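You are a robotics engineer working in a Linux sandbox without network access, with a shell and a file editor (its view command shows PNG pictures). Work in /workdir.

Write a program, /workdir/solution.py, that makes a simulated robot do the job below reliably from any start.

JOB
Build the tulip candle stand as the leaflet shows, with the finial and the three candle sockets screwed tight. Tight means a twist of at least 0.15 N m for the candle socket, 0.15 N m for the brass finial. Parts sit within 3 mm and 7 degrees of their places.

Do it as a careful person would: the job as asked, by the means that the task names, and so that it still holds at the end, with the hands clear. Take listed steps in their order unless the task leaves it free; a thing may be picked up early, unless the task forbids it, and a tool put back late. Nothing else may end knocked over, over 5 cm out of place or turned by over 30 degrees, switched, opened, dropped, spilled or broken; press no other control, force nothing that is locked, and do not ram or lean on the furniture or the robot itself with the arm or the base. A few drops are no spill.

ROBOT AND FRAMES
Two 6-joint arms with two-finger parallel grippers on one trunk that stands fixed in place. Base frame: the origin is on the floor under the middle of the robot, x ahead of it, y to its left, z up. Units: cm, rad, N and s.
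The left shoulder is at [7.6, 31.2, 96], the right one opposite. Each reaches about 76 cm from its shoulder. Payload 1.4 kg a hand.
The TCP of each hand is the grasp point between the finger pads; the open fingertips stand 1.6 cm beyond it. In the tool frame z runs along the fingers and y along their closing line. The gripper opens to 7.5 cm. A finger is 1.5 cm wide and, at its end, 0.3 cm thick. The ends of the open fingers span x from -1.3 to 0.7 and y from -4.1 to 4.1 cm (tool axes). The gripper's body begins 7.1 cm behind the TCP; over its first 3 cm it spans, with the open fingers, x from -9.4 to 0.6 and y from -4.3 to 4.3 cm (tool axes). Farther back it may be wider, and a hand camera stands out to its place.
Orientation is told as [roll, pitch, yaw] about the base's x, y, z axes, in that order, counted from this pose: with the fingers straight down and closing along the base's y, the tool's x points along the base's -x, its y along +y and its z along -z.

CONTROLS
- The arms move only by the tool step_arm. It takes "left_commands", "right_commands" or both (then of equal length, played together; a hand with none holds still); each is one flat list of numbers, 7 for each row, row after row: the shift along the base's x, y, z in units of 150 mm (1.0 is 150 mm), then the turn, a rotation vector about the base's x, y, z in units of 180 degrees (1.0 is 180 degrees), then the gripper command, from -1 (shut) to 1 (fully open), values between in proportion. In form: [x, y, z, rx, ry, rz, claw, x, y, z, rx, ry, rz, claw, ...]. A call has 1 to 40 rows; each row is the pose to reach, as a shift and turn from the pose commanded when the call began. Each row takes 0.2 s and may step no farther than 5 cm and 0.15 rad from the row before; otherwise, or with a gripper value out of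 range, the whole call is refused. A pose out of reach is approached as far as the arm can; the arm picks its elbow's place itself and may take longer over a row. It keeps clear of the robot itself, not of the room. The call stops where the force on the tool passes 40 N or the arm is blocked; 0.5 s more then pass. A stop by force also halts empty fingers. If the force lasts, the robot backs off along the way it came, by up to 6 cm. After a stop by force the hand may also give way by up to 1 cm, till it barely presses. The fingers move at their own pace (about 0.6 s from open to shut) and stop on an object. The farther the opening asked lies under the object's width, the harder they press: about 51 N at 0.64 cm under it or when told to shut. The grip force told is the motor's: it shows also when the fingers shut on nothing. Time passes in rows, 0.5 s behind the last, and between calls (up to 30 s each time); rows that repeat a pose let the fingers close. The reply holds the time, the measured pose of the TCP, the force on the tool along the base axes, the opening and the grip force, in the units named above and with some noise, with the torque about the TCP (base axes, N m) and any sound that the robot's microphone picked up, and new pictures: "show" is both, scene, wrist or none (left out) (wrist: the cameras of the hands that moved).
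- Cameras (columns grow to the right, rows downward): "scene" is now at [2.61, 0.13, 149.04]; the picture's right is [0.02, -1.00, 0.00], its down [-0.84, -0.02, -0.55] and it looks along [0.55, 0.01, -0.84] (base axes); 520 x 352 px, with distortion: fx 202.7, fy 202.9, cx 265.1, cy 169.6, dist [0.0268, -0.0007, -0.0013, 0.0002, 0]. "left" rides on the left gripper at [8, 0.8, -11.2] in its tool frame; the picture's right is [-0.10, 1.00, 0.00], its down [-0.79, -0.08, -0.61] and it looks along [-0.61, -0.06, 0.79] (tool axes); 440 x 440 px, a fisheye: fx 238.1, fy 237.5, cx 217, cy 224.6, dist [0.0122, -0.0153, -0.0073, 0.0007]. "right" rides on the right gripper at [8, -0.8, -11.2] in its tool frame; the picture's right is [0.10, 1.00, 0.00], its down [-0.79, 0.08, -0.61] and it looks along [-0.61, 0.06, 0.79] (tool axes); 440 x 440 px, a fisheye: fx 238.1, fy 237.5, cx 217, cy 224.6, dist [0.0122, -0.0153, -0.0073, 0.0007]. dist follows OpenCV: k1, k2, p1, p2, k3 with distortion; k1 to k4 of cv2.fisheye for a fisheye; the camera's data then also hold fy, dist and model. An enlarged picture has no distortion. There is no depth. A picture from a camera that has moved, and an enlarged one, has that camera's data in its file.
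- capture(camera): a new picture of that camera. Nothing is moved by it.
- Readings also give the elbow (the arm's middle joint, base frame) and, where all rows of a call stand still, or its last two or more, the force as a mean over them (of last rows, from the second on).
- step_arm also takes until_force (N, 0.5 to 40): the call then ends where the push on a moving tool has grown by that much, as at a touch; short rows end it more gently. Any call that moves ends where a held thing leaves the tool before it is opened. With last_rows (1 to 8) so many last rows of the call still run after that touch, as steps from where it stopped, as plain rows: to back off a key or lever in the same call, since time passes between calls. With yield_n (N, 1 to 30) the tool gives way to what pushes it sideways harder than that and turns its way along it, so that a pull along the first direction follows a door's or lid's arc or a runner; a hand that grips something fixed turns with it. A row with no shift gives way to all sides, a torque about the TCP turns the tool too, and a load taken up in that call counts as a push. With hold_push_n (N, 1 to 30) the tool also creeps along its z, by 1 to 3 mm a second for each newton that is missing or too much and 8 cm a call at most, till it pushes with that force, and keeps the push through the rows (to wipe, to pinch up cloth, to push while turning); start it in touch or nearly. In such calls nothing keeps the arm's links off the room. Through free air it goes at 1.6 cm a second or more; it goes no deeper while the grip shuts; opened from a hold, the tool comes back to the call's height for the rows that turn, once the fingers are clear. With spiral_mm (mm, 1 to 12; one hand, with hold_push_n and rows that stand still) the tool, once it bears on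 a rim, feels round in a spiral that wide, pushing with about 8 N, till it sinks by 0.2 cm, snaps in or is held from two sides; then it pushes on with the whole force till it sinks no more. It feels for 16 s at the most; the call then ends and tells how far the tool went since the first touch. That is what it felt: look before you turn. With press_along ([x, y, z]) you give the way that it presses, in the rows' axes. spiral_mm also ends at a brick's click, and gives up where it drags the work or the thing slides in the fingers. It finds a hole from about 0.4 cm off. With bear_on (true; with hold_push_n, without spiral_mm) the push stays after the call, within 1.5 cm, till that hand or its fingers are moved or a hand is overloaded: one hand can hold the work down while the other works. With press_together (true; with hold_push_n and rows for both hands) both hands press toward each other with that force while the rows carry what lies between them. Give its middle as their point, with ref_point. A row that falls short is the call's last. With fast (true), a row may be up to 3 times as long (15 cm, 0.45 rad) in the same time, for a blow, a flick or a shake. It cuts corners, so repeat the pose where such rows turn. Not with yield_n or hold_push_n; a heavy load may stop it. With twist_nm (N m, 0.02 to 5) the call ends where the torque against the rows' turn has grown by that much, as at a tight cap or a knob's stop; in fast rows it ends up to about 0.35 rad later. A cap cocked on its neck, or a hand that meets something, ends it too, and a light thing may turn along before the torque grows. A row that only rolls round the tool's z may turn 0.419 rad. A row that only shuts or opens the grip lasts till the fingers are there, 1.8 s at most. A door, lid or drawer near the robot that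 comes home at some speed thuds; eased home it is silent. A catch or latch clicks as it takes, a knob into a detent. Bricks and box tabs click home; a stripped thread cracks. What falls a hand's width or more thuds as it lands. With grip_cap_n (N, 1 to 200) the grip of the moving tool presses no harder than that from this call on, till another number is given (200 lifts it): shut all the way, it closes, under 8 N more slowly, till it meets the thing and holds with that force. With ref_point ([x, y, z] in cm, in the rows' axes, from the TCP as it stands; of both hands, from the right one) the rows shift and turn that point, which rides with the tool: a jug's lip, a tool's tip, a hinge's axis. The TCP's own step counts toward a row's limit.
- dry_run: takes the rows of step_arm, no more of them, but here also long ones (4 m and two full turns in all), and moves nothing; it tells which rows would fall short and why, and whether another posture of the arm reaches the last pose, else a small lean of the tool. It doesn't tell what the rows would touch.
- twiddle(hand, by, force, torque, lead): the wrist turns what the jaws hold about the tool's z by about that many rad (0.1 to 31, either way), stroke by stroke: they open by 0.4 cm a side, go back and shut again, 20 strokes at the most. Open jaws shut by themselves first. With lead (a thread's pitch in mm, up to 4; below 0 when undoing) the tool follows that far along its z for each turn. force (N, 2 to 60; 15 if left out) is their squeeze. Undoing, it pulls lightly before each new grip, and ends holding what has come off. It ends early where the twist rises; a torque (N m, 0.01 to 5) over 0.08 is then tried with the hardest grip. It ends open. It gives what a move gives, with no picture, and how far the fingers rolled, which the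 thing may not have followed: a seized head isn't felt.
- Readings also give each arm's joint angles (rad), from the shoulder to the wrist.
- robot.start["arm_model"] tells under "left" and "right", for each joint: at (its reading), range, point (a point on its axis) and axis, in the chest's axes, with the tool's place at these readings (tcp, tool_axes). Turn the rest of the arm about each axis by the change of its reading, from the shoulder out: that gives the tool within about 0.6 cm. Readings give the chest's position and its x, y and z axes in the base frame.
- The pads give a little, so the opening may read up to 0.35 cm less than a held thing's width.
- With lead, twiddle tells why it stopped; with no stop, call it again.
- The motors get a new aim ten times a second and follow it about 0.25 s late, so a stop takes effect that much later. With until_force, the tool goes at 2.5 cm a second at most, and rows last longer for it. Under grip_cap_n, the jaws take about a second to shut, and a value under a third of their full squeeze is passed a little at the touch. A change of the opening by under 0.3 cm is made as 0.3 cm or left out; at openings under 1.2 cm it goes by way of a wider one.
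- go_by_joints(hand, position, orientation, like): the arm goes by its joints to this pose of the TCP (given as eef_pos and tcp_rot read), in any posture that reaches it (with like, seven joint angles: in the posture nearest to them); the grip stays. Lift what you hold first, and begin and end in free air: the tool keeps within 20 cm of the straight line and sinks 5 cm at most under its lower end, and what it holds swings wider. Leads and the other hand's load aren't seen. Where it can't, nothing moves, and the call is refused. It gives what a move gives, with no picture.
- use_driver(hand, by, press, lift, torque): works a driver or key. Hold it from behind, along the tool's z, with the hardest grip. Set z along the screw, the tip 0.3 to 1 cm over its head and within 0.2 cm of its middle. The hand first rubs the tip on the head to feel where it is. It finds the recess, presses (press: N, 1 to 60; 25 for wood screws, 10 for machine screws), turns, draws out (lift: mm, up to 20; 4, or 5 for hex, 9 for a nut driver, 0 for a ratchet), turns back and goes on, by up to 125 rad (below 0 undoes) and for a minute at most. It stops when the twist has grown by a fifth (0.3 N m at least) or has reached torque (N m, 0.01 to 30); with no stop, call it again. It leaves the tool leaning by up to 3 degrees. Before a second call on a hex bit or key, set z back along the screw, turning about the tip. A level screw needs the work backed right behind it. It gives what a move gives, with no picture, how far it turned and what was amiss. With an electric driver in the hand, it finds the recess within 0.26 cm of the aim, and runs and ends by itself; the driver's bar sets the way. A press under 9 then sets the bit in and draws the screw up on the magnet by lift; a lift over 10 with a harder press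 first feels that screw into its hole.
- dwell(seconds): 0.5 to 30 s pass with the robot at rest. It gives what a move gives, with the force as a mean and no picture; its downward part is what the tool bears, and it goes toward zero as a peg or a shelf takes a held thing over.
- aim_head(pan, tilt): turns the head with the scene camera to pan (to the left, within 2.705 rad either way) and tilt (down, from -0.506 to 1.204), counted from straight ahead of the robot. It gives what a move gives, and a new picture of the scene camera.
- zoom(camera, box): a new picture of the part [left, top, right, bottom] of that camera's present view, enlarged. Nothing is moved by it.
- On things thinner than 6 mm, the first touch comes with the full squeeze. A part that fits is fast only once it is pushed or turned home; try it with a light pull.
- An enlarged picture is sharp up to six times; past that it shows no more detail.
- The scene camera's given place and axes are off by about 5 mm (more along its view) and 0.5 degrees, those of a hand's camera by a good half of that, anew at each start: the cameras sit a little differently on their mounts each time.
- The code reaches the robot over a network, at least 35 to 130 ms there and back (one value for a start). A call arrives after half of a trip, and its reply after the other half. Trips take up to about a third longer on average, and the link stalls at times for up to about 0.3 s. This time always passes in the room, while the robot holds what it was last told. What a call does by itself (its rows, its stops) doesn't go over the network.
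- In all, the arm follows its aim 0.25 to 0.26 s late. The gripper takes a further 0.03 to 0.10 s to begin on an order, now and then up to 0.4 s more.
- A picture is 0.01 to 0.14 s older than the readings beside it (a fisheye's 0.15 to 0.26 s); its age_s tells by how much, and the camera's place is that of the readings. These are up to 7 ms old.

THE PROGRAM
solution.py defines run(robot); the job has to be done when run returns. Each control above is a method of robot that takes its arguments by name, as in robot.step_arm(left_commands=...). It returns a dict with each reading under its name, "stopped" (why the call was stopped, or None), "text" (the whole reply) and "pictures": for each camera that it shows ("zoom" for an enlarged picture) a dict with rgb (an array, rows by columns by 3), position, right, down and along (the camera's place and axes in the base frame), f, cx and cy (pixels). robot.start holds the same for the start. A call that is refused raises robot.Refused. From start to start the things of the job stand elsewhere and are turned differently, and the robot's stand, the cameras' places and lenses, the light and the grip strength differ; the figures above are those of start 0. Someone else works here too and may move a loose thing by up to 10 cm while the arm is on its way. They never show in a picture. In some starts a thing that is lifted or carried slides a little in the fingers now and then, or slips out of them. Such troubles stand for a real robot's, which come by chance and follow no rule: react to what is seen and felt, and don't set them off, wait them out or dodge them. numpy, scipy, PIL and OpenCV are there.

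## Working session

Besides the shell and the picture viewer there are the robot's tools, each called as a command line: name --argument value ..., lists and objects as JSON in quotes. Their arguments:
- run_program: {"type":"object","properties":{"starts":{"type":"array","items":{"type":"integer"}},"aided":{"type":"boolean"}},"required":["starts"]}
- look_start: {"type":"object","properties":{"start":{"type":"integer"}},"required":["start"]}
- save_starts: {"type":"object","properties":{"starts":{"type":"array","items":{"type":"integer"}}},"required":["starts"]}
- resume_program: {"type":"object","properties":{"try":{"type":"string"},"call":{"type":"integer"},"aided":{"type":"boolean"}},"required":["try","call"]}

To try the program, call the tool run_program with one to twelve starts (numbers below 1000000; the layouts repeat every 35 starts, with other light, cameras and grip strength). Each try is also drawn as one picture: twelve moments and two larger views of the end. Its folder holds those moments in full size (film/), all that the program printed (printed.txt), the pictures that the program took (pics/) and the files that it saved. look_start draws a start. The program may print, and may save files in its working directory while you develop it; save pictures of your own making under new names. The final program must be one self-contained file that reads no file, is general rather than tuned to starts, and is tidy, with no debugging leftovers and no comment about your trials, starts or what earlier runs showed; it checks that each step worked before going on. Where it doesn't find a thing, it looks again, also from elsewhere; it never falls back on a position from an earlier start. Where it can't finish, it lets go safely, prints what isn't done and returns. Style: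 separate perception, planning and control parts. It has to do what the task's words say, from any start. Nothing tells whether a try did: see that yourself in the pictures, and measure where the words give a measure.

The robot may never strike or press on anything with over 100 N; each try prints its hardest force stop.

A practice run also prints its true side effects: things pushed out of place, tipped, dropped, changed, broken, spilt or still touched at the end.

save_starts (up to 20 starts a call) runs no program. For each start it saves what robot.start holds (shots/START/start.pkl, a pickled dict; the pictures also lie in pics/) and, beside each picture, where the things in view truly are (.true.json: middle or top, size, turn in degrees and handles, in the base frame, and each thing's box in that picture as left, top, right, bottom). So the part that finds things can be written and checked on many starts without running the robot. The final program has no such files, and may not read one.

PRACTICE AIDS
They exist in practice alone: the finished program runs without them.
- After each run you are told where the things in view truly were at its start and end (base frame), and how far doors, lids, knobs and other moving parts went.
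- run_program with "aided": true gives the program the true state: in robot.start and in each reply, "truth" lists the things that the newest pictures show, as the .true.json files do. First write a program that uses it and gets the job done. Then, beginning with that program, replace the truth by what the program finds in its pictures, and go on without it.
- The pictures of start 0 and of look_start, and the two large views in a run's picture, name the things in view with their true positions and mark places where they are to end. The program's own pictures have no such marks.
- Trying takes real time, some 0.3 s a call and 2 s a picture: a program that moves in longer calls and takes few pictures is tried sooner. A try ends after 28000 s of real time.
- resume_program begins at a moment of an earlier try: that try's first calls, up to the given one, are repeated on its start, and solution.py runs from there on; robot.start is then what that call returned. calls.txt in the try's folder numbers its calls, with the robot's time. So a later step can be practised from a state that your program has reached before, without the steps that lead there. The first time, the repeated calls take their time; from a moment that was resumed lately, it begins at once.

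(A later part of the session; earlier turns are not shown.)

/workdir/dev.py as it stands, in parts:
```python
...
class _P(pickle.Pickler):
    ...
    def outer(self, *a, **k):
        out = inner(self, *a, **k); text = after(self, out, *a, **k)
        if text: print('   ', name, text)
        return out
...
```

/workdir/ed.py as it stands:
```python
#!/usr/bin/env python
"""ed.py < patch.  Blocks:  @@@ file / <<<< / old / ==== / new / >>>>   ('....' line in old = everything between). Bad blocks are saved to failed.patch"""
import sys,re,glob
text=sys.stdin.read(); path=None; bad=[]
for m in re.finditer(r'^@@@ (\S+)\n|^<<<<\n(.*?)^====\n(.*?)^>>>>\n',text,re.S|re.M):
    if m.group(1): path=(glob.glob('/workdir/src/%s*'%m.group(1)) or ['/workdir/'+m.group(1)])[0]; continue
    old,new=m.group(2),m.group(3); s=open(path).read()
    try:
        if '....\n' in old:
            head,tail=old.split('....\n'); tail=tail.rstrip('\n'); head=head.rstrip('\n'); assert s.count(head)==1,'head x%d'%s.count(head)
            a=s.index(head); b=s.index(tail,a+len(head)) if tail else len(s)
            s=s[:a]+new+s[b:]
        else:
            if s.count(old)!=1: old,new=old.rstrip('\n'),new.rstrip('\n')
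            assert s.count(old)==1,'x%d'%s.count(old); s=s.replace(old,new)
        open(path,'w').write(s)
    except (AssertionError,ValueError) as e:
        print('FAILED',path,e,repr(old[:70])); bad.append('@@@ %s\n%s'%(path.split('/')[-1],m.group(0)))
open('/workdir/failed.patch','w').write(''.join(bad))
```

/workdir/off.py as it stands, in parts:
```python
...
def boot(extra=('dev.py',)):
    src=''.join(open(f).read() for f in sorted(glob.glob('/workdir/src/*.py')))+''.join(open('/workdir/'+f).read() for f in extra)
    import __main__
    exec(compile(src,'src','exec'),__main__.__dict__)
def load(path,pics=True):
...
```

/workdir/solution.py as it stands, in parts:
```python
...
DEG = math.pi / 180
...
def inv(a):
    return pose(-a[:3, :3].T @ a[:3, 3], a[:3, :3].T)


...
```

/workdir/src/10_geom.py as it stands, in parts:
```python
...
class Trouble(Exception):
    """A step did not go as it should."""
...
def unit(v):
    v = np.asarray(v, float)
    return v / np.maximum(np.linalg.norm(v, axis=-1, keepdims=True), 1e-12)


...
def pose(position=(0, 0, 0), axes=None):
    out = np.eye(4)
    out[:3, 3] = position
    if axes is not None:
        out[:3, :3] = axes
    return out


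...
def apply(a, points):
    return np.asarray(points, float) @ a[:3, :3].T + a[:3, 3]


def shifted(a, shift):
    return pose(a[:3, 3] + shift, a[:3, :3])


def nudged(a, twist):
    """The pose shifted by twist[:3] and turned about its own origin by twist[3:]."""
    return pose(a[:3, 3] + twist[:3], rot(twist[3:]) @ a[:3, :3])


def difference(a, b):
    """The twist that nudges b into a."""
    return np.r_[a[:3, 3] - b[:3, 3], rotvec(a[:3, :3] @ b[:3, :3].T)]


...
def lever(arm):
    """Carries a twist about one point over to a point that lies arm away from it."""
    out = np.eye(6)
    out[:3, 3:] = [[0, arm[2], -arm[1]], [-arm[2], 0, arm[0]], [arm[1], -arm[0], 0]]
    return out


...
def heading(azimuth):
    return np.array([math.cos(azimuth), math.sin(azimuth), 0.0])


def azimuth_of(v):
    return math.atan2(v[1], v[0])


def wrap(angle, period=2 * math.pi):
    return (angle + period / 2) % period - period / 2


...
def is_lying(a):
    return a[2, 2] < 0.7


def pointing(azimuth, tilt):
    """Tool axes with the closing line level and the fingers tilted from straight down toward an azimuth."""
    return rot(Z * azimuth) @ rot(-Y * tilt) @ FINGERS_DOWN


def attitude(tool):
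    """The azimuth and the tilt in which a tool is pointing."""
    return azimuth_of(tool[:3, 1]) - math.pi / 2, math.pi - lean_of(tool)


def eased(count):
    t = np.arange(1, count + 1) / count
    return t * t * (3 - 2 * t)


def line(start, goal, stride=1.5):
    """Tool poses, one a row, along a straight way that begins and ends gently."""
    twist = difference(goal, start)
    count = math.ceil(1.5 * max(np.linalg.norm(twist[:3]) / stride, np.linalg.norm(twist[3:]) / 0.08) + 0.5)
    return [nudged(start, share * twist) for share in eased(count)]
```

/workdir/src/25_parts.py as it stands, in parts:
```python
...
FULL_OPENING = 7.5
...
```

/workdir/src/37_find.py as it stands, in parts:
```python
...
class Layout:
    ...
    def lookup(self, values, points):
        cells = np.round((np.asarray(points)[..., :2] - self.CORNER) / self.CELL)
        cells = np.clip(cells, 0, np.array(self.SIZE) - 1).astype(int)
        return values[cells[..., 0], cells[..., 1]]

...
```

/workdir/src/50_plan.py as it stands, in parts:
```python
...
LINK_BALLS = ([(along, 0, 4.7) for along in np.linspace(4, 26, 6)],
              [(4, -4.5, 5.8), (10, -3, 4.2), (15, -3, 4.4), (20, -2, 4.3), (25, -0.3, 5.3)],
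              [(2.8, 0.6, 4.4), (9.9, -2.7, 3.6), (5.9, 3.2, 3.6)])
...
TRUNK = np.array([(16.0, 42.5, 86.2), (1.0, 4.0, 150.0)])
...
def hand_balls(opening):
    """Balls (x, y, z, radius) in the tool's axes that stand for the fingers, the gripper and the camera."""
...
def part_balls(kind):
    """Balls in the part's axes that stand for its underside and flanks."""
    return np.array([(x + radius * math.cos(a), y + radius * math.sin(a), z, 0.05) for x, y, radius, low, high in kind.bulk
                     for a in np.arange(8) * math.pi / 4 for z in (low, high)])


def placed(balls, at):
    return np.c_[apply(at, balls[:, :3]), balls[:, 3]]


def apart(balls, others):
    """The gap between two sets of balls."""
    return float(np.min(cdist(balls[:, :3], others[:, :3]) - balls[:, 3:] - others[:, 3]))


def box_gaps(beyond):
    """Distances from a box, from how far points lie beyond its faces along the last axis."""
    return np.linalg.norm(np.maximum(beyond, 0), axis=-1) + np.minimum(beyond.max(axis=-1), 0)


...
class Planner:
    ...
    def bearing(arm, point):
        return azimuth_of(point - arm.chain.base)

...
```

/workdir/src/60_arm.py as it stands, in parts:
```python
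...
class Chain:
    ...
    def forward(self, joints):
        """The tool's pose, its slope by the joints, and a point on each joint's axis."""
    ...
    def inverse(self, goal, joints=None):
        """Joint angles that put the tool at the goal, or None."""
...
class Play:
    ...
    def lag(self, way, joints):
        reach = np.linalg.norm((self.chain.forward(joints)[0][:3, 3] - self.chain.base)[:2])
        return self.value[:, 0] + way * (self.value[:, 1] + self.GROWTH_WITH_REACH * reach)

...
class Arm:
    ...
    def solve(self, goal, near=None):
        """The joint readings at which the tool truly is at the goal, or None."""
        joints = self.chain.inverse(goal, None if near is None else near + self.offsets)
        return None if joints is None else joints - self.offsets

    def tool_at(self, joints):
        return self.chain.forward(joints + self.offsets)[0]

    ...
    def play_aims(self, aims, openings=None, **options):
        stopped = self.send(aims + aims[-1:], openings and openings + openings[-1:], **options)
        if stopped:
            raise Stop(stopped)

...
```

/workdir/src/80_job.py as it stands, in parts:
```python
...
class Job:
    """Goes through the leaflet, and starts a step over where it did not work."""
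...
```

```bash
cd /workdir; cat src/80_job*; cat dev.py; cat mk.sh; cat x9.py; cat off.py
```

```text
# =====================================================================================
# The job
# =====================================================================================

class Job:
    """Goes through the leaflet, and starts a step over where it did not work."""

    ATTEMPTS = 6

    def __init__(self, robot):
        estimate, link = Estimate(), Link(robot)
        self.arms = [Arm(link, side, estimate) for side in ('left', 'right')]
        self.eyes = Eyes(link, estimate, self.arms)
        self.plan = Planner(self.eyes, self.arms)
        self.hands = Hands(self.eyes, self.plan)
        self.seats = {}

    def insist(self, step, *arguments):
        """Does a step; after trouble it takes the hands away, looks at everything again and starts the step over."""
        for attempt in range(self.ATTEMPTS):
            try:
                if attempt:
                    self.recover(keep_hold=attempt % 2 == 1)
                return step(*arguments)
            except Trouble as trouble:
                print('Trouble:', trouble)
        raise Trouble('no attempt worked')

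    def free_hands(self, keep_hold=False):
        """Takes both hands clear of the work."""
        for arm in self.arms:
            part = arm.held
            if part and not arm.grips(part.kind):
                arm.grip(0)
            if part and arm.width < 0.25:
                arm.held = None
                self.eyes.lose(part)
            if not arm.held and arm.opening == 0:
                arm.grip(arm.width + 1.6)
            arm.bear(arm.bearing_force)
            self.hands.withdraw(arm, float(np.clip(self.plan.summit() + 3 - arm.at[2, 3], 0, 7)) + 1)
        for arm in sorted(self.arms, key=lambda arm: (bool(arm.held), -np.linalg.norm((arm.at - self.eyes.foot.at)[:2, 3]))):
            if arm.held and not (keep_hold and arm.grips(arm.held.kind)):
                self.hands.put_down(arm)
            self.hands.rest(arm)

    def recover(self, keep_hold=False):
        if self.eyes.layout:
            self.free_hands(keep_hold)
            for arm in self.arms:
                arm.loosen(0.3)
            self.eyes.survey()

    def need(self, kind):
        """The parts of a kind that stand ready; if none is known, it looks for them with every camera."""
        eyes = self.eyes
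        ready = lambda: [part for part in eyes.parts if part.kind is kind and not part.seat]
        places = [*eyes.layout.trays, np.mean(eyes.layout.trays, axis=0)]
        for arm, place in zip(self.arms * 2, places + places[-1:]):
            if not ready():
                self.hands.go(arm, self.plan.viewpoint(arm, np.r_[place, 0]), FULL_OPENING)
                eyes.search_with(arm, kind)
                self.hands.rest(arm)
        if not ready():
            raise Trouble('no %s is to be seen' % kind)
        return ready()

    def look_round(self):
        for arm in self.arms:
            arm.park_at(self.plan.rest_pose(arm))
        for pan, tilt in ((0.0, 1.0), (0.0, 0.85), (0.25, 1.1), (-0.25, 1.1)):
            if self.eyes.map_table(pan, tilt):
                self.eyes.survey()
                return self.need(FOOT)
        raise Trouble('the trays are not to be seen')

    def calibrate(self, arm, tray):
        self.need(FOOT)
        self.hands.calibrate(arm, tray)
        self.hands.rest(arm)

    def place_foot(self):
        """Brings the foot to where both arms will reach all its branches."""
        self.need(FOOT)
        for _ in range(2):
            tow = self.plan.choose_tow(self.eyes.foot, self.eyes.layout.room)
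            if tow:
                self.hands.rest(self.plan.other(tow[0]))
                self.hands.tow(*tow)

    def fetch(self, seat):
        """Takes up a part for a seat and tells with which arm; one that lies awkwardly is first laid down in a better way."""
        parts = [seat.part] if seat.part else self.need(seat.kind)
        choice = self.plan.choose_fetch(parts, seat)
        if choice is None and (move := self.plan.choose_fetch(parts)):
            self.hands.pick(*move)
            self.hands.put_down(move[0], seat)
            self.recover()
            choice = self.plan.choose_fetch(self.need(seat.kind), seat)
        if choice is None:
            raise Trouble('no arm can take a %s to its place' % seat.kind)
        self.hands.pick(*choice)
        return choice[0]

    def mount(self, seat):
        """Puts a part on a seat, screws it tight if it is of that kind, and checks it."""
        hands, plan, kind = self.hands, self.plan, seat.kind
        self.need(FOOT)
        if seat.part and kind.screws:
            arm = max(self.arms, key=lambda arm: plan.choose_stroke(arm, seat)[0])
            _, tilt, first, angle = plan.choose_stroke(arm, seat)
            hands.watchers = [arm]
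            hands.approach(arm, seat.part, lambda: grasp(kind, seat.part.at, first - angle / 2, max(tilt, 20 * DEG)), kind.lift)
        else:
            arm = next((arm for arm in self.arms if arm.held), None) or self.fetch(seat)
            azimuth = plan.choose_azimuth(arm, seat)
            hands.line_up(arm, seat, azimuth)
            (hands.feed if kind is BRANCH else hands.lower)(arm, seat, azimuth)
            if kind.screws:
                hands.start_thread(arm, seat)
            hands.let_go(arm, seat)
        if kind.screws:
            hands.screw(arm, seat)
        hands.withdraw(arm, kind.lift)
        hands.check_seated(seat)
        seat.done = True

    def prepare(self):
        self.insist(self.look_round)
        for arm, tray in zip(self.arms, self.eyes.layout.trays):
            self.insist(self.calibrate, arm, tray)
        self.insist(self.place_foot)

    def assemble(self):
        """Fills all empty seats in the leaflet's order."""
        for kind, carrier, places, entry in LEAFLET:
            if kind not in self.seats:
                self.seats[kind] = [Seat(kind, part, place, entry)
                                    for part in self.eyes.stand if part.kind is carrier for place in places]
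            while seats := [seat for seat in self.seats[kind] if not seat.done]:
                self.insist(self.mount, self.plan.choose_seat(seats))

    def build(self):
        """Builds the stand, looks it over with the hands clear, and mends what is amiss."""
        self.prepare()
        for _ in range(2):
            self.assemble()
            self.insist(self.free_hands)
            missing = self.eyes.missing()
            if not missing:
                return
            for part in missing:
                self.eyes.lose(part)
            self.recover()

    def finish(self):
        """Takes the hands clear, and tells what is left undone."""
        for attempt in range(4):
            try:
                for arm in self.arms:
                    if arm.held and attempt > 1:
                        self.hands.release(arm)
                self.free_hands()
                break
            except Trouble as trouble:
                print('Trouble:', trouble)
        undone = [(kind.count - sum(seat.done for seat in self.seats.get(kind, [])), kind) for kind, *_ in LEAFLET]
        undone = ['%d x %s' % entry for entry in undone if entry[0]]
        print('Not done: ' + ', '.join(undone) if undone else 'The candle stand is built.')


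def run(robot):
    job = Job(robot)
    try:
        job.build()
    except Trouble as trouble:
        print('Giving up:', trouble)
    job.finish()

# ---------------------------------------------------------------- development hooks
import pickle, time, os, traceback, sys
from PIL import Image
np.set_printoptions(precision=2, suppress=True, linewidth=200)
MM = np.array([10, 10, 10, 1 / DEG, 1 / DEG, 1 / DEG])
REC = []; SHOT = [0]; TAG = ['']
def packed(r):
    if not r.get('pictures'): return r
    return dict(r, pictures={k: dict(p, rgb=cv2.imencode('.png', np.ascontiguousarray(p['rgb']))[1].tobytes()) for k, p in r['pictures'].items()})
def watch(s, r):
    for line in r.get('text', '').splitlines():
        if any(w in line.lower() for w in ('sound', 'heard', 'crack', 'thud', 'click')): print('   [call %d: %s]' % (s.n, line[:150]))
class Recorder:
    def __init__(s, robot):
        s.r = robot; s.start = robot.start; s.Refused = robot.Refused; s.n = 0; s.clock = robot.start['clock']; s.last = robot.start; s.truth = {}
        s.f = open('rec.pkl', 'wb'); pickle.dump(('start', {}, robot.start), s.f)
    def __getattr__(s, name):
        def call(**kw):
            r = getattr(s.r, name)(**kw); s.n += 1; s.last = r; s.clock = r.get('clock', s.clock)
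            pickle.dump((name, kw, packed(r)), s.f); s.f.flush(); watch(s, r)
            if r.get('stopped'): print('   [call %d stopped: %s]' % (s.n, r['stopped']))
            return r
        return call
def overlay(fit, pic, scale=1.0):
    im = cv2.resize(pic.rgb, None, fx=scale, fy=scale, interpolation=cv2.INTER_CUBIC)
    for b in fit.bodies:
        s = fit.sighting(pic, b, 300)
        col = (0, 255, 255) if isinstance(b, Arm) else (255, 0, 255) if isinstance(b.parent, Arm) else (0, 255, 0)
        for u in s.pixels:
            cv2.circle(im, tuple(int(round(16 * x)) for x in (u + 0.5) * scale - 0.5), 14, col, -1, cv2.LINE_AA, 4)
    return im[::-1, ::-1] if pic.camera.at[2, 1] > 0 else im
def name_of(b): return b.side if isinstance(b, Arm) else b.kind.name.split()[-1] if hasattr(b, 'kind') else 'holder'
_run = Eyes.fit
def report(fit, t0=None):
    if not fit.bodies: return fit
    TAG[0] = '>'.join([f.name for f in traceback.extract_stack() if f.name in TRACED][-2:]) + TAG[0][-6:] * TAG[0].endswith(' retry') * (t0 == 1)
    SHOT[0] += 1; text = []; now = fit.estimate.save(); cam = fit.pictures[0].camera
    fit.estimate.restore(fit.prior); before = [inv(cam.at) @ b.at for b in fit.bodies]; fit.estimate.restore(now)
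    for b, p in zip(fit.bodies, before):
        sups = [(lambda s: '%.2f/%d' % (s.support(), len(s)))(fit.sighting(pic, b)) for pic in fit.pictures]
        if any(not x.endswith('/0') for x in sups):
            text.append('%s %s d%.1f' % (name_of(b), ','.join(sups), 10 * np.linalg.norm((inv(cam.at) @ b.at)[:3, 3] - p[:3, 3])))
    print('  #%d %s: %s' % (SHOT[0], TAG[0], '; '.join(text[:18 if 'missing' in TAG[0] or 'survey' in TAG[0] else 5])))
    ims = [np.ascontiguousarray(overlay(fit, p)) for p in fit.pictures]
    h = max(i.shape[0] for i in ims)
    im = np.hstack([np.pad(i, ((0, h - i.shape[0]), (0, 0), (0, 0))) for i in ims])
    cv2.putText(im, '%d %s' % (SHOT[0], TAG[0]), (4, 18), 0, 0.6, (255, 255, 0), 2)
    Image.fromarray(im).save('f%03d.jpg' % SHOT[0], quality=88)
    return fit
Eyes.fit = lambda *a, **k: report(_run(*a, **k))
_retry = Fit.retry
def retry_logged(fit, *a, **k):
    TAG[0] += ' retry'; return report(_retry(fit, *a, **k), 1)
Fit.retry = retry_logged
def things(reply):
    t = reply.get('truth', [])
    return t
class _P(pickle.Pickler):
    def persistent_id(s, o):
        if isinstance(o, Recorder): return 'robot'
        if isinstance(o, (type, Kind, Shape)):
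            for k, v in globals().items():
                if v is o and (k.isupper() or isinstance(o, type)): return 'g:' + k if not (isinstance(o, type) and o.__module__ != __name__) else None
            if isinstance(o, Shape):
                for k, v in globals().items():
                    if isinstance(v, Kind) and v.shape is o: return 's:' + k
                    if isinstance(v, Kind) and v.stored is o: return 't:' + k
        return None
def checkpoint(job, name):
    with open('ck_%s.pkl' % name, 'wb') as f: _P(f).dump((job, SHOT[0], job.robot.n, job.robot.clock))
    print('== checkpoint %s at call %d' % (name, job.robot.n))
def restore(robot, path):
    class U(pickle.Unpickler):
        def persistent_load(s, p):
            return robot if p == 'robot' else globals()[p[2:]] if p[0] == 'g' else globals()[p[2:]].shape if p[0] == 's' else globals()[p[2:]].stored
    job, SHOT[0], robot.n, _ = U(open(path, 'rb')).load()
    return job

TRACED = 'survey need calibrate approach pick line_up poise feed lower check_seated screw tow missing search_with'.split()
JOB = [None]
def traced(cls, name, after):
    inner = getattr(cls, name)
    def outer(self, *a, **k):
        out = inner(self, *a, **k); text = after(self, out, *a, **k)
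        if text: print('   ', name, text)
        return out
    setattr(cls, name, outer)
def F(v): return np.array2string(np.asarray(v, float), precision=1, suppress_small=True, separator=' ')
traced(Hands, 'inspect', lambda s, out, part, seat, r: 'miss %s sd %s' % (F(seat.miss(part) * MM), F(part.doubt(seat.parent)[:3] * 10)))
traced(Hands, 'align', lambda s, out, arm, seat, *a: F(seat.miss(arm.held) * MM))
traced(Hands, 'clasp', lambda s, out, arm, kind, sq: 'w %.2f sq %d' % (arm.width, sq) if not (kind.screws and sq == kind.squeeze and arm.held is None and kind in [p.kind for p in s.eyes.stand]) else '')
traced(Hands, 'turn', lambda s, out, arm, seat, angle: '%s %d deg T %s f %s w %.2f az %d' % (out, angle / DEG, arm.torque, F(arm.force), arm.width, attitude(arm.at)[0] / DEG))
traced(Hands, 'is_tight', lambda s, out, arm, seat: '%s T %s w %.2f miss %.1f' % (out, TW[-6:], arm.width, 10 * seat.miss(seat.part)[2]))
TW = []
traced(Arm, 'follow', lambda s, out, *a, **k: TW.append(round(float(s.torque[2]), 2)))
traced(Hands, 'start_thread', lambda s, out, arm, seat: '%s miss %s f %s' % (out, F(seat.miss(arm.held) * MM), F(arm.force)))
traced(Planner, 'choose_fetch', lambda s, out, *a: out and '%s at %s tilt %d az %d' % (out[0].side, F(out[1].at[:3, 3]), out[2] / DEG + .5, out[3] / DEG))
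traced(Planner, 'choose_tow', lambda s, out, *a: out and '%s %s' % (out[0].side, [(F(p[:2, 3]), round(azimuth_of(p[:3, 0]) / DEG)) for p in out[2][::6]]))
traced(Planner, 'choose_stroke', lambda s, out, arm, seat: out[1] and '%s tilt %d angle %d' % (arm.side, out[1] / DEG + .5, out[3] / DEG + .5))
traced(Eyes, 'adopt', lambda s, out, part, m: is_lying(m.at) and '%s %s yaw %d score %.2f' % (part.kind, F(m.at[:3, 3]), part.yaw / DEG, m.score))
traced(Eyes, 'survey', lambda s, out: 'lost %s foot %s' % ([p.kind for p in s.lost], F(s.foot.at[:3, 3])))
traced(Arm, 'move', lambda s, out, *a, **k: any(f.name == 'feed' for f in traceback.extract_stack()[-5:-2]) and s.held and min((F(t.miss(s.held)[:3] * 10) for t in JOB[0].seats[BRANCH] if np.linalg.norm(t.miss(s.held)[:2]) < 1), default=''))
_insist = Job.insist; COUNT = [0]
def insist(job, step, *a):
    name = step.__name__ if step.__name__ != 'mount' else '%s%d' % (a[0].kind.name.split()[-1], sum(s.done for s in job.seats[a[0].kind]) + 1)
    if step.__name__ == 'mount': checkpoint(job, name)
    print('STEP', name, 'clock %.0f' % job.robot.clock, F(a[0].at[:3, 3]) if step.__name__ == 'mount' else ''); sys.stdout.flush()
    if STOP_AT and name == STOP_AT: raise Trouble('dev stop')
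    return _insist(job, step, *a)
Job.insist = insist
STOP_AT = None
_prepare = Job.prepare
Job.prepare = lambda job: None if job.seats else _prepare(job)
def run(robot):
    robot = Recorder(robot); real = sys.stdout; sys.stdout = open('log.txt', 'w', buffering=1)
    try:
        if robot.start['clock'] > 0: job = restore(robot, open('/workdir/resume.txt').read().strip())
        else: job = Job(robot); job.robot = robot
        JOB[0] = job; print('first call', robot.n)
        try: job.build()
        except Trouble as trouble: print('Giving up:', trouble)
        job.finish(); print('clock', robot.clock)
    except BaseException: traceback.print_exc(file=sys.stdout)
    sys.stdout.close(); sys.stdout = real; step = ''; shown = 0
    lines = open('log.txt').read().splitlines()
    for line in lines:
        if line.startswith('STEP'): step = line.split()[1]
        if line.startswith(('Trouble', 'Giving')) and shown < 12: print(step, line[:100]); shown += 1
    print('\n'.join(l[:150] for l in (lines[-6:] if any('Traceback' in l for l in lines) else lines[-2:])))
#!/bin/bash
cd /workdir; cat src/*.py "$@" > solution.py; python -m py_compile solution.py && python lint.py
def claim(n):
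    for k in range(n):
        try: os.close(os.open('/workdir/v/slot%d' % k, os.O_CREAT | os.O_EXCL)); return k
        except FileExistsError: pass
        except OSError: return None
_build = Job.build
def build_x(job):
    slot = claim(3); print('slot', slot, os.getcwd())
    if slot is None: return _build(job)
    job.prepare(); rng = np.random.default_rng(slot); hands, plan, eyes = job.hands, job.plan, job.eyes
    for n, kind in enumerate([CANDLE, BRANCH, SOCKET, GLASS, CANDLE, BRANCH, FINIAL, SOCKET, PAN, CANDLE, GLASS, BRANCH, DISC]):
        print('STEP drop%d%s' % (n, kind.name.split()[-1]), 'clock %.0f' % job.robot.clock)
        try:
            parts = [p for p in eyes.loose if p.kind is kind and not is_lying(p.at) and not any(np.linalg.norm(p.at[:2, 3] - d) < 0.5 for d in job.__dict__.setdefault('dd', []))]
            move = plan.choose_fetch(parts)
            if not move: continue
            arm, part = move[:2]; hands.pick(*move)
            share, up = rng.uniform(0, 0.65), rng.uniform(2, 13)
            goal = shifted(arm.at, share * (eyes.foot.at[:3, 3] - arm.at[:3, 3]) * (1, 1, 0) + up * share ** 0.3 * Z)
            hands.go(arm, goal); print('DROP', kind, F(part.at[:3, 3]), 'call', job.robot.n)
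            arm.grip(kind.opening); arm.held = None; eyes.lose(part)
            job.recover(); checkpoint(job, 'drop%d' % n)
            lying = [p for p in eyes.loose if is_lying(p.at) and p.kind is kind]
            move = plan.choose_fetch(lying) if n in (0, 1, 2, 3, 6) else None
            if move:
                hands.pick(*move); print('REPICKED'); hands.put_down(move[0]); job.recover()
        except Trouble as t:
            print('Trouble:', t)
            try: job.recover()
            except Trouble as t: print('Trouble: again', t)
Job.build = build_x
"offline harness: execs a run's solution (or the present sources) so that checkpoints can be loaded"
import glob,pickle,sys,numpy as np
def boot(extra=('dev.py',)):
    src=''.join(open(f).read() for f in sorted(glob.glob('/workdir/src/*.py')))+''.join(open('/workdir/'+f).read() for f in extra)
    import __main__
    exec(compile(src,'src','exec'),__main__.__dict__)
def load(path,pics=True):
    f=open(path,'rb'); R=[]
    try:
        while 1: R.append(pickle.load(f))
    except (EOFError,pickle.UnpicklingError): pass
    import cv2
    for _,_,r in R:
        for p in (r.get('pictures') or {}).values():
            if isinstance(p['rgb'],bytes) and pics: p['rgb']=cv2.imdecode(np.frombuffer(p['rgb'],np.uint8),1)
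    return R
```

```bash
cd /workdir; cat lg.sh a10.py; grep -n "stopped\|Trouble" runs/021_start51/log.txt | head; cat lint.py | head -30
```

```text
#!/bin/bash
# lg.sh RUN STEP [lines] [width]: log of one step, shortened
f=runs/$1/log.txt; [ -f $f ] || f=runs/$1/printed.txt
awk -v s="$2" '/^STEP/{on=($2==s)} on' $f | grep -v "^== check" | sed -E 's/(left|right) [0-9.]+\/[0-9]+(,[0-9.]+\/[0-9]+)? d[0-9.]+; //; s/ sd \[.*//; s/^ +//; s/line_up>//; s/pick>//' | cut -c1-${4:-95} | head -${3:-40}
import sys,off,numpy as np
off.boot(('dev.py',))
run=sys.argv[1]; a,b=int(sys.argv[2]),int(sys.argv[3]); side=sys.argv[4]
R=off.load('runs/%s/rec.pkl'%run,False)
for i in range(a,b):
    n,kw,r=R[i]
    rows=len(kw.get(side+'_commands',[]))//7
    print(i,n,rows,[k for k in kw if not k.endswith('commands')],'pos',r.get(side+'_eef_pos'),'rot',np.round(np.array(r.get(side+'_tcp_rot',[0,0,0]))/DEG),'F',r.get(side+'_force'),'T',r.get(side+'_wrist_torque'),'j',np.round(r.get(side+'_joint angles',[0]),2),r.get('stopped') or '')
185:   [call 285 stopped: stopped in row 17 (left hand): the torque grew by the amount asked; the commanded pose is now the measured one]
193:   [call 311 stopped: stopped in row 3 (left hand): the torque grew by the amount asked; the commanded pose is now the measured one]
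199:   [call 326 stopped: stopped in row 11 (left hand): the torque grew by the amount asked; the commanded pose is now the measured one]
211:   [call 358 stopped: stopped in row 12 (left hand): the torque grew by the amount asked; the commanded pose is now the measured one]
224:   [call 383 stopped: stopped in row 1 (right hand): the force on the tool passed its limit at 40 N (the readings are from after the stop); the commanded pose is now the measured one]
225:Trouble: stopped in row 1 (right hand): the force on the tool passed its limit at 40 N (the readings are from after the stop); the commanded pose is now the measured one
310:   [call 576 stopped: stopped in row 10 (right hand): the torque grew by the amount asked; the commanded pose is now the measured one]
347:   [call 665 stopped: stopped in row 7 (right hand): the torque grew by the amount asked; the commanded pose is now the measured one]
367:Trouble: no arm can take a candle socket to its place
385:   [call 748 stopped: stopped in row 7 (right hand): the held thing left the tool; the commanded pose is now the measured one]
"finds undefined global names and unknown attributes in solution.py"
import ast,builtins,sys,symtable
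src=open('/workdir/solution.py').read(); tree=ast.parse(src)
top=symtable.symtable(src,'s','exec'); known={s.get_name() for s in top.get_symbols() if s.is_assigned() or s.is_imported() or s.is_namespace()}|set(dir(builtins))
used=set()
def walk(t):
    for s in t.get_symbols():
        if s.is_referenced() and (s.is_global() or t is top):
            used.add(s.get_name())
            if s.get_name() not in known: print('undefined',s.get_name(),'in',t.get_name())
    for c in t.get_children(): walk(c)
walk(top)
print('unused globals',sorted(known-set(dir(builtins))-used-{'run'}))
attrs={n.attr for n in ast.walk(tree) if isinstance(n,ast.Attribute) and isinstance(n.ctx,ast.Load)}
defs={f.name for c in tree.body if isinstance(c,ast.ClassDef) for f in c.body if isinstance(f,ast.FunctionDef)}
sets={n.attr for n in ast.walk(tree) if isinstance(n,ast.Attribute) and isinstance(n.ctx,ast.Store)}|{n.id for c in tree.body if isinstance(c,ast.ClassDef) for a in c.body if isinstance(a,ast.Assign) for n in ast.walk(a) if isinstance(n,ast.Name)}
print('unused members',sorted(x for x in (defs|sets)-attrs if not x.startswith('__')))
import numpy as np,cv2,math,os,time,pickle,traceback
lib=set().union(*map(dir,(np,np.linalg,np.ndarray,cv2,math,list,dict,str,set,os,time,pickle,traceback,sys,sys.stdout)))
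print('unknown attrs',sorted(attrs-defs-sets-lib))
print('long lines',sum(len(l)>130 for l in src.splitlines()))
```

```bash
cd /workdir; sed -n 214,226p runs/021_start51/log.txt | cut -c1-200; python a10.py 021_start51 372 386 right | cut -c1-220
```

```text
    inspect miss [-0.4  0.1 -0.1  0.   0.4  0. ] sd [0.2 0.1 0.3]
    clasp w 2.62 sq 48
    is_tight True T [0.05, 0.11, 0.06, -0.01, 0.26, 0.4] w 2.62 miss -0.1
  #90 check_seated: left 0.50/67 d0.0; foot 0.60/200 d1.7; branch 0.49/45 d1.4; branch 0.54/62 d1.2; branch 0.57/141 d1.4
    inspect miss [-0.1 -0.3  0.5  0.9  0.1  0. ] sd [0.1 0.4 0.5]
== checkpoint pan1 at call 370
STEP pan1 clock 868 [37.2  7.  87.9]
    choose_fetch right at [ 38.7 -23.5  74.4] tilt 30 az 10
  #91 pick>approach: right 0.72/145 d0.2; glass 0.73/96 d10.0; pan 0.67/360 d9.5; pan 0.52/368 d9.5; socket 0.66/165 d8.9
  #92 pick>approach: right 0.62/101 d0.1; pan 0.47/362 d1.9
   [call 383 stopped: stopped in row 1 (right hand): the force on the tool passed its limit at 40 N (the readings are from after the stop); the commanded pose is now the measured one]
Trouble: stopped in row 1 (right hand): the force on the tool passed its limit at 40 N (the readings are from after the stop); the commanded pose is now the measured one
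  #93 survey: foot 0.58/380 d1.2; branch 0.56/200 d1.2; branch 0.52/211 d1.2; branch 0.62/186 d1.2; disc 0.67/162 d1.2; finial 0.50/172 d1.0
372 step_arm 21 [] pos [36.71, -25.11, 79.06] rot [  3. -25.   1.] F [-0.5, 0.0, 1.7] T [0.0, 0.07, 0.01] j [0.14 0.23 0.   2.44 0.02 1.57 0.1 ] 
373 zoom 0 ['camera', 'box'] pos None rot [0. 0. 0.] F None T None j [0] 
374 step_arm 4 [] pos [36.96, -24.68, 78.76] rot [  4. -25.   2.] F [-0.2, -2.0, 0.5] T [-0.04, 0.03, 0.01] j [0.15 0.26 0.   2.42 0.02 1.56 0.11] 
375 step_arm 13 [] pos [36.9, -24.71, 75.42] rot [  3. -26.   1.] F [-0.5, 0.0, 5.1] T [-0.14, 0.02, 0.04] j [ 0.15  0.38  0.    2.46 -0.14  1.57  0.11] 
376 zoom 0 ['camera', 'box'] pos None rot [0. 0. 0.] F None T None j [0] 
377 step_arm 2 [] pos [36.92, -24.76, 75.41] rot [  3. -26.   1.] F [-4.1, 0.8, 7.3] T [-0.29, -0.03, -0.08] j [ 0.15  0.38  0.    2.46 -0.15  1.57  0.11] 
378 step_arm 2 [] pos [36.95, -24.75, 75.4] rot [  3. -26.   1.] F [-3.6, 0.5, 10.1] T [-0.4, -0.03, -0.09] j [ 0.15  0.38  0.    2.46 -0.15  1.57  0.12] 
379 step_arm 2 [] pos [36.99, -24.76, 75.44] rot [  3. -26.   1.] F [-4.8, -0.9, 10.0] T [-0.35, -0.06, -0.14] j [ 0.15  0.38  0.    2.46 -0.16  1.57  0.12] 
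380 step_arm 2 [] pos [37.01, -24.8, 75.41] rot [  3. -26.   1.] F [-5.2, -0.1, 14.0] T [-0.21, 0.0, -0.17] j [ 0.15  0.38  0.    2.47 -0.16  1.57  0.12] 
381 step_arm 2 [] pos [36.99, -24.71, 75.41] rot [  3. -26.   1.] F [-6.4, -1.1, 14.7] T [-0.15, 0.05, -0.14] j [ 0.15  0.38  0.    2.47 -0.16  1.57  0.12] 
382 step_arm 2 [] pos [37.01, -24.75, 75.41] rot [  3. -26.   1.] F [-6.6, 0.3, 16.4] T [-0.14, 0.03, -0.2] j [ 0.15  0.38  0.    2.46 -0.16  1.57  0.12] 
383 step_arm 2 ['grip_cap_n'] pos [37.39, -24.68, 75.37] rot [  3. -27.   1.] F [0.2, -0.5, 0.2] T [-0.04, 0.0, 0.0] j [ 0.15  0.38  0.    2.47 -0.19  1.57  0.11] stopped in row 1 (right hand): the force on the tool pass
384 step_arm 0 [] pos [37.39, -24.68, 75.37] rot [  3. -27.   2.] F [-0.6, -0.8, 0.5] T [0.0, 0.02, -0.01] j [ 0.15  0.38  0.    2.47 -0.19  1.57  0.11] 
385 step_arm 0 [] pos [37.39, -24.68, 75.37] rot [  3. -27.   2.] F [-0.4, 0.5, -0.4] T [-0.03, 0.01, -0.05] j [ 0.15  0.38  0.    2.47 -0.19  1.57  0.11] 
```

```bash
cd /workdir; cat > a21.py <<'E'
import sys,off,glob,numpy as np
out=[]
for d in sorted(glob.glob('runs/021_start*/')):
    R=off.load(d+'rec.pkl',False); last={}; base={}
    for i,(n,kw,r) in enumerate(R):
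        for side in ('left','right'):
            if side+'_commands' in kw:
                c=np.array(kw[side+'_commands']).reshape(-1,7); f=np.array(r.get(side+'_mean force',r[side+'_force']))
                creep=len(c)==2 and np.abs(c[:,:6]).max()>1e-6
                if creep and side in last:
                    b=base.setdefault(side,last[side]); out.append((np.linalg.norm(f-b),d[-8:-1],i,side,b,f))
                else: base.pop(side,None)
                last[side]=f
v=np.array([o[0] for o in out]); print(len(v),np.percentile(v,[50,90,99,99.7]))
for o in sorted(out,key=lambda o:-o[0])[:25]: print(round(o[0],1),*o[1:])
E
python a21.py
```

```text
1278 [ 2.24499001  5.47030201  9.86390092 11.6394358 ]
13.9 start54 228 left [-1.8  1.7  5.3] [-8.   8.6 15.6]
12.8 start51 382 right [-0.5  0.   5.1] [-6.6  0.3 16.4]
11.9 start53 402 right [-1.7  2.8  7.6] [-8.2  0.8 17.4]
11.7 start54 227 left [-1.8  1.7  5.3] [-6.   6.9 14.9]
11.6 start54 226 left [-1.8  1.7  5.3] [-5.8  6.9 14.9]
11.3 start51 381 right [-0.5  0.   5.1] [-6.4 -1.1 14.7]
10.8 start53 436 right [-1.9  0.6  7. ] [-7.3  1.7 16.3]
10.3 start40 580 right [2.6 2.8 0.9] [-4.3 -4.4 -1.7]
10.1 start37 730 right [-2.26 -1.1   0.18] [6.3 3.7 2.5]
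10.1 start51 380 right [-0.5  0.   5.1] [-5.2 -0.1 14. ]
10.0 start53 401 right [-1.7  2.8  7.6] [-6.   1.9 16.6]
10.0 start53 372 left [ 2.7  -2.85  0.54] [-4.5  4.1  0.4]
10.0 start36 325 left [ 2.35 -3.34  0.44] [-2.9  5.1 -0.6]
9.8 start53 376 left [ 2.7  -2.85  0.54] [-3.9  4.4 -0.1]
9.8 start36 354 left [ 3.24 -3.97  0.43] [-2.5  3.9 -0.6]
9.8 start54 225 left [-1.8  1.7  5.3] [-5.4  6.8 12.8]
9.6 start53 375 left [ 2.7  -2.85  0.54] [-3.   4.9  0.4]
9.6 start37 414 left [-0.32  0.11 -0.22] [ 6.5 -5.9  2.8]
9.5 start36 326 left [ 2.35 -3.34  0.44] [-1.7  5.2 -0.6]
9.5 start37 755 right [-2.79 -1.62 -0.02] [5.1 2.4 3.4]
9.4 start53 374 left [ 2.7  -2.85  0.54] [-3.2  4.4  0.1]
9.2 start37 301 left [ 2.4 -2.5  1.9] [-3.9  3.5 -1. ]
8.8 start37 617 right [-3.46 -0.45 -0.21] [4.6 1.7 2.5]
8.7 start51 351 left [ 2.39 -2.57  0.34] [-4.2  3.   1.6]
8.7 start51 403 right [-0.7 -0.8  4. ] [-4.7 -2.2 11.6]
```

```bash
cd /workdir; ./ed.py <<'E'
@@@ 50
<<<<
class Posture:
....
    def summit(self):
====
class Posture:
    """Balls that stand for an arm at some joint readings: as the robot reckons them, and where they truly are."""

    def __init__(self, arm, joints, opening):
        tool, slope, points = arm.chain.forward(joints)
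        links = []
        for start, end, balls in zip(points[1:], points[2:], map(np.array, LINK_BALLS)):
            along = unit(end - start)
            links.append(np.c_[start + balls[:, :2] @ (along, np.cross(slope[3:, 1], along)), balls[:, 2]])
        self.hand = placed(hand_balls(round(opening, 1)), tool)
        self.inner = np.vstack([[(*(arm.chain.base + height * Z), 5.2) for height in (-3, 1, 5)], links[0]])
        self.outer = np.vstack([*links[1:], self.hand])
        self.whole = np.vstack([self.inner, self.outer])
        self.at = arm.tool_at(joints)
        self.balls = placed(self.outer, self.at @ inv(tool))

    def freedom(self, others):
        """How far the arm is from where the robot would halt it: at its trunk, at itself or at postures of the other arm."""
        points = np.c_[self.outer[:, 0], np.abs(self.outer[:, 1]), self.outer[:, 2]]
        trunk = np.min(box_gaps(points[:, None] - TRUNK) - self.outer[:, 3:])
        return min([trunk - 0.5, apart(self.hand, self.inner) - 0.5] + [apart(self.whole, o.whole) - 1.3 for o in others])


class Obstacles:
    """Things as upright cylinders, a floor, and the trays' rims, which are known too roughly to rule a fingertip out."""

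    def __init__(self, cylinders, layout, level, floor):
        self.cylinders = np.vstack(cylinders + [(0, 0, -1e3, 0, 0)])
        self.layout, self.level, self.floor = layout, level, floor

    def clearance(self, balls):
        beyond = np.stack([cdist(balls[:, :2], self.cylinders[:, :2]), np.abs(balls[:, 2:3] - self.cylinders[:, 2])], axis=2)
        things = box_gaps(beyond - self.cylinders[:, 3:]).min(axis=1)
        inward, height = self.layout.lookup(self.layout.on_tray, balls), balls[:, 2] - self.level
        rims = np.maximum(box_gaps(np.c_[np.abs(inward - 0.4) - 0.6, height - RIM_TOP]), 0.3)
        return float(np.min(np.min([things, rims, height - self.floor], axis=0) - balls[:, 3]))


class Planner:
    """Chooses poses and ways from what the eyes know; it shuns tool poses in which there has been trouble."""

    def __init__(self, eyes, arms):
        self.eyes, self.arms, self.setbacks = eyes, arms, []
        self.resting = {arm: Posture(arm, arm.chain.inverse(self.rest_pose(arm)), FULL_OPENING) for arm in arms}

    def other(self, arm):
        return self.arms[1] if arm is self.arms[0] else self.arms[0]

    def obstacles(self, without=(), floor=-np.inf):
        """All that is on the table but the parts named."""
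        eyes = self.eyes
        cylinders = [part.cylinders() for part in eyes.parts if part not in without]
        cylinders += [(*(holder + 0.9 * Z), 1.45, 0.9) for holder in eyes.holders]
        return Obstacles(cylinders, eyes.layout, eyes.level, floor)

    def around(self, seat, part):
        """What a hand that holds a part on a seat may run into; what lies right under the part is always cleared."""
        under = [other for other in self.eyes.stand if other.seat and np.linalg.norm((other.seat.at - seat.at)[:2, 3]) < 0.5]
        return self.obstacles([part, *under])

    @staticmethod
    def rest_pose(arm):
        return pose((22, 42 * arm.sign, 99), pointing(0.3 * arm.sign, 25 * DEG))

    @staticmethod
    def posture(arm, joints=None):
        return Posture(arm, arm.joints if joints is None else joints, max(arm.opening, arm.width))

    def viewpoint(self, arm, point, turn=0.0, tilt=15 * DEG, back=11.0):
        """A pose, above all the parts, from which an arm's camera overlooks a point."""
        azimuth, room = self.bearing(arm, point) + turn, self.obstacles()
        for extra in sorted(range(-10, 25, 2), key=abs):
            at = pose(np.r_[point[:2], self.summit() + 5.5] - (back + extra) * heading(azimuth), pointing(azimuth, tilt))
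            if self.ease(arm, [at], FULL_OPENING, room) > 0.25:
                return at
        raise Trouble('the %s arm has no viewpoint' % arm.side)

>>>>
<<<<
    @staticmethod
    def way_up(arm, height):
....
    @staticmethod
    def raised(arm, at, height, back):
====
    def way_up(self, arm, height):
        """A track that lifts the tool by a height; where that is out of reach, it also draws back and tilts."""
        start, others = arm.at, [self.posture(self.other(arm))]
        back, least = -heading(attitude(start)[0]), min(0.0, self.posture(arm).freedom(others))
        for lift, slant in product((height, 0.7 * height, 0.4 * height), (0, 0.3, -0.2, 0.6, 1.0)):
            with suppress(Trouble):
                goal = nudged(start, np.r_[lift * (Z + slant * back), -0.25 * slant * start[:3, 1]])
                track = arm.track(line(start, goal, 0.8))
                if self.posture(arm, track[-1]).freedom(others) >= least:
                    return track
        return [arm.joints]

    def route(self, arm, goal):
        """A track of joint readings from where the arm is up, across and down to a goal."""
        start, end = arm.at, arm.solve(goal)
        if arm.chain.room(end) < 0.03:
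            raise Trouble('the %s arm does not reach' % arm.side)
        room, others = self.obstacles([arm.held], floor=1.5), [self.posture(self.other(arm))]
        load = placed(part_balls(arm.held.kind), arm.held.local) if arm.held else np.zeros((0, 4))

        def gap_at(joints):
            posture = self.posture(arm, joints)
            return min(room.clearance(np.vstack([posture.balls, placed(load, posture.at)])), 0.6 + 2 * posture.freedom(others))

        def leg(at, joints, height, back):
            """The pose and the readings at the top of the way up from an end, and how narrow that way gets."""
            via = self.raised(arm, at, height, back)
            top, there = arm.solve(via, joints), gap_at(joints)
            if arm.chain.room(top) < 0.05:
                return via, top, -np.inf
            gaps = [gap_at(joints + share * (top - joints)) for share in (0.25, 0.5, 0.75)]
            return via, top, min([gap for gap in gaps if gap < min(there, 2.0) - 0.3], default=np.inf)

        best = -np.inf, None
        for back, rise in product((0, 5, -6, 10, 15), (0, 2, 4, 6, 8, 10, 12, 15, 18, 21, 24, 27)):
            height = min(start[2, 3], goal[2, 3]) + rise
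            vias, tops, gaps = zip(leg(start, arm.joints, height, back), leg(goal, end, height, back))
            if min(gaps) > best[0] + 0.2:
                gap = min(*gaps, *map(gap_at, np.linspace(*tops, 14)))
                best = (gap, vias, *tops) if gap > best[0] + 0.2 else best
            if best[0] >= 2.3:
                break
        if best[0] < 0.6:
            raise Trouble('the %s arm has no free way' % arm.side)
        _, vias, first, last = best
        track = arm.track(line(start, vias[0], 2.5)) if np.abs(difference(vias[0], start)).max() > 0.1 else []
        way = np.linalg.norm(vias[1][:3, 3] - vias[0][:3, 3])
        count = math.ceil(1.5 * max(way / 3.5, np.abs(last - first).max() / 0.12) + 0.5)
        track += [first + share * (last - first) for share in eased(count)]
        if np.abs(difference(vias[1], goal)).max() > 0.1:
            track += [arm.solve(at, last) for at in line(vias[1], goal, 2.0)]
        return track

>>>>
<<<<
    def ease(self, arm, poses, opening, room):
....
    def choose_hold(self, arm, part, at, seat):
====
    def ease(self, arm, poses, opening, room):
        """How comfortable a set of tool poses is: 1 at best, under 0 when out of reach or in the way of something."""
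        joints, worst, others = None, 1.0, [self.resting[self.other(arm)]]
        for at in poses:
            joints = arm.solve(at, joints)
            worst = min(worst, (arm.chain.room(joints) - 0.08) / 0.3)
            if worst < 0:
                return worst
            posture = Posture(arm, joints, opening)
            worst = min(worst, room.clearance(posture.balls) - 0.1, posture.freedom(others))
        return worst

    def watching(self, arm, point, work):
        """A pose from which an idle arm's camera sees a point, across the view of the other arm on its way to some work."""
        worker, room, options = self.other(arm), self.obstacles(floor=2.0), []
        others = [self.posture(worker), self.posture(worker, worker.solve(work, worker.joints))]
        sight = azimuth_of(point - worker.camera.at[:3, 3])
        for turn in np.arange(-60, 61, 15) * DEG:
            azimuth = self.bearing(arm, point) + turn
            for distance, rise, tilt in ((24, 4, 45), (24, 8, 40), (28, 4, 45), (28, 10, 40), (32, 12, 40)):
                axes = pointing(azimuth, tilt * DEG)
                eye = point - distance * heading(azimuth) + rise * Z
                at = pose(eye - axes @ arm.camera.nominal[:3, 3], axes)
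                joints = arm.solve(at)
                if arm.chain.room(joints) > 0.15:
                    posture = Posture(arm, joints, FULL_OPENING)
                    gap = min(room.clearance(posture.balls), 1.2 + posture.freedom(others))
                    cost = 0.08 * distance + 0.05 * rise + 0.2 * abs(turn) - 3 * abs(math.sin(azimuth - sight))
                    options += [(min(gap, 3.5) - cost - self.dread(at), at)] * (gap > 2.0)
        return max(options, key=lambda option: option[0])[1] if options else None

    def dread(self, tool):
        """How much a tool pose is like those in which there has been trouble."""
        unlike = [difference(tool, other) * (0.25, 0.25, 0.08, 3, 3, 3) for other in self.setbacks]
        return 0.4 * sum(math.exp(-twist @ twist) for twist in unlike)

    def comfort(self, arm, tools, heights, opening, room, lead=0.0):
        """For each tool pose, how well an arm manages it at some heights above; it likes to point a lead past its bearing."""
        scores = []
        for tool in tools:
            turn = wrap(attitude(tool)[0] - self.bearing(arm, tool[:3, 3]))
            ease = self.ease(arm, [shifted(tool, h * Z) for h in heights], opening, room) if abs(turn) < 1.75 else -1
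            scores.append(ease - 0.2 * (turn - lead) ** 2 - self.dread(tool) if ease > 0 else -np.inf)
        return np.array(scores)

>>>>
<<<<
                    gap = min([others.clearance(placed(balls, tool))]
                              + [np.linalg.norm(spot[:2] - holder[:2]) - 2 - part.kind.size for holder in self.eyes.holders])
                    cost = 0.02 * np.linalg.norm((spot - arm.chain.base)[:2]) + 0.2 * abs(turn) + 4 * rank
                    options.append((cost - min(gap, 3), tool))
====
                    cost = 0.02 * np.linalg.norm((spot - arm.chain.base)[:2]) + 0.2 * abs(turn) + 4 * rank
                    options.append((cost - min(others.clearance(placed(balls, tool)), 3), tool))
>>>>
@@@ 10
<<<<
from functools import cached_property, lru_cache
from itertools import combinations
====
from contextlib import suppress
from functools import cached_property, lru_cache
from itertools import combinations, product
>>>>
@@@ 25
<<<<
TRAY_FLOOR = 0.6
====
TRAY_FLOOR, RIM_TOP = 0.6, 1.7
>>>>
@@@ 40
<<<<
    def slips(self, amounts):
====
    def cylinders(self):
        """Upright cylinders (x, y, z, radius, half the height) that stand for the part."""
        at, rows = self.at, []
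        for x, y, radius, low, high in self.kind.bulk:
            if is_lying(at):
                inset = min(radius, high - low) / 2
                rows += [(*apply(at, (x, y, z)), radius, radius) for z in np.linspace(low + inset, high - inset, 5)]
            else:
                rows.append((*apply(at, (x, y, (low + high) / 2)), radius, (high - low) / 2))
        return np.array(rows)

    def slips(self, amounts):
>>>>
@@@ 60
<<<<
                return reply['stopped']
        return None
====
                return reply['stopped']
            if any('out of reach' in key for key in reply):
                self.aim = self.joints + self.lead + self.play.lag(self.way, self.joints)
                if np.abs(aim - self.aim).max() > 0.04:
                    return 'the %s arm fell short' % self.side
        return None
>>>>
<<<<
        joints, track = self.joints, []
        for goal in path:
            joints = self.solve(goal, joints)
            if self.chain.room(joints) < 0.025:
====
        joints, track, least = self.joints, [], min(0.025, self.chain.room(self.joints) - 0.01)
        for goal in path:
            joints = self.solve(goal, joints)
            if self.chain.room(joints) < least:
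>>>>
<<<<
        """Creeps to a nearby goal with the joints that promise the least weighted error at a point of the tool."""
        for attempt in range(tries + 1):
            carry = weights[:, None] * lever(self.at[:3, :3] @ point)
            error, slope = carry @ difference(goal, self.at), carry @ self.posture()[1]
            if np.linalg.norm(error) < tolerance or attempt == tries:
                return np.linalg.norm(error) < tolerance
====
        """Creeps to a nearby goal with the joints that promise the least weighted error at a point of the tool.

        If the tool comes to bear on something, it gives up and eases off.
        """
        first, borne = self.aim, self.force[2]
        for _ in range(tries):
            carry = weights[:, None] * lever(self.at[:3, :3] @ point)
            error, slope = carry @ difference(goal, self.at), carry @ self.posture()[1]
            if np.linalg.norm(error) < tolerance:
                return
>>>>
<<<<
                return False
            self.way = np.where(step != 0, np.sign(step), self.way)
            self.play_aims([self.aim + step + np.sign(step) * slack])
====
                return
            self.way = np.where(step != 0, np.sign(step), self.way)
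            self.play_aims([self.aim + step + np.sign(step) * slack])
            if self.force[2] > max(borne, 0) + 5.5:
                return self.play_aims([first])
>>>>
E
grep -n "settle(" src/*.py | head; cat > a22.py <<'E'
import sys,off,numpy as np
off.boot(('dev.py',))
R=off.load('runs/021_start51/rec.pkl',False)
class D: start=R[0][2]
job=Job(D()); p=job.plan
for a in job.arms:
    j=a.chain.inverse(p.rest_pose(a)); print(a.side,j,a.chain.room(j),p.resting[a].freedom([p.resting[p.other(a)]]), apart(p.resting[a].hand,p.resting[a].inner), a.chain.limits)
E
python a22.py
```

```text
src/60_arm.py:258:    def settle(self, goal, point, weights, tolerance, tries=6):
src/70_skills.py:65:        arm.settle(goal(), 0 * Z, np.array([1, 1, 0.7, 4, 4, 4]), 0.13)
src/70_skills.py:113:        arm.settle(holding_at(part, seat, height, azimuth), part.local[:3, 3], weights, tolerance, tries)
src/70_skills.py:284:            arm.settle(grasp(kind, pose((*seat.at[:2, 3], part.at[2, 3])), first, tilt), 0 * Z,
left [-0.7  -0.5   2.17  1.07  1.4  -0.37] 0.4672310098420771 3.7536157510163823 4.253615751016382 [[-2.58  3.02]
 [-1.54  2.06]
 [ 0.45  3.05]
 [-1.54  1.54]
 [ 0.03  3.11]
 [-2.06  2.06]]
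right [-0.7  -0.5   2.17  1.07  1.4  -0.37] 0.4675388431732086 3.752285523141725 4.252285523141725 [[-2.58  3.02]
 [-1.54  2.06]
 [ 0.45  3.05]
 [-1.54  1.54]
 [ 0.03  3.11]
 [-2.06  2.06]]
```

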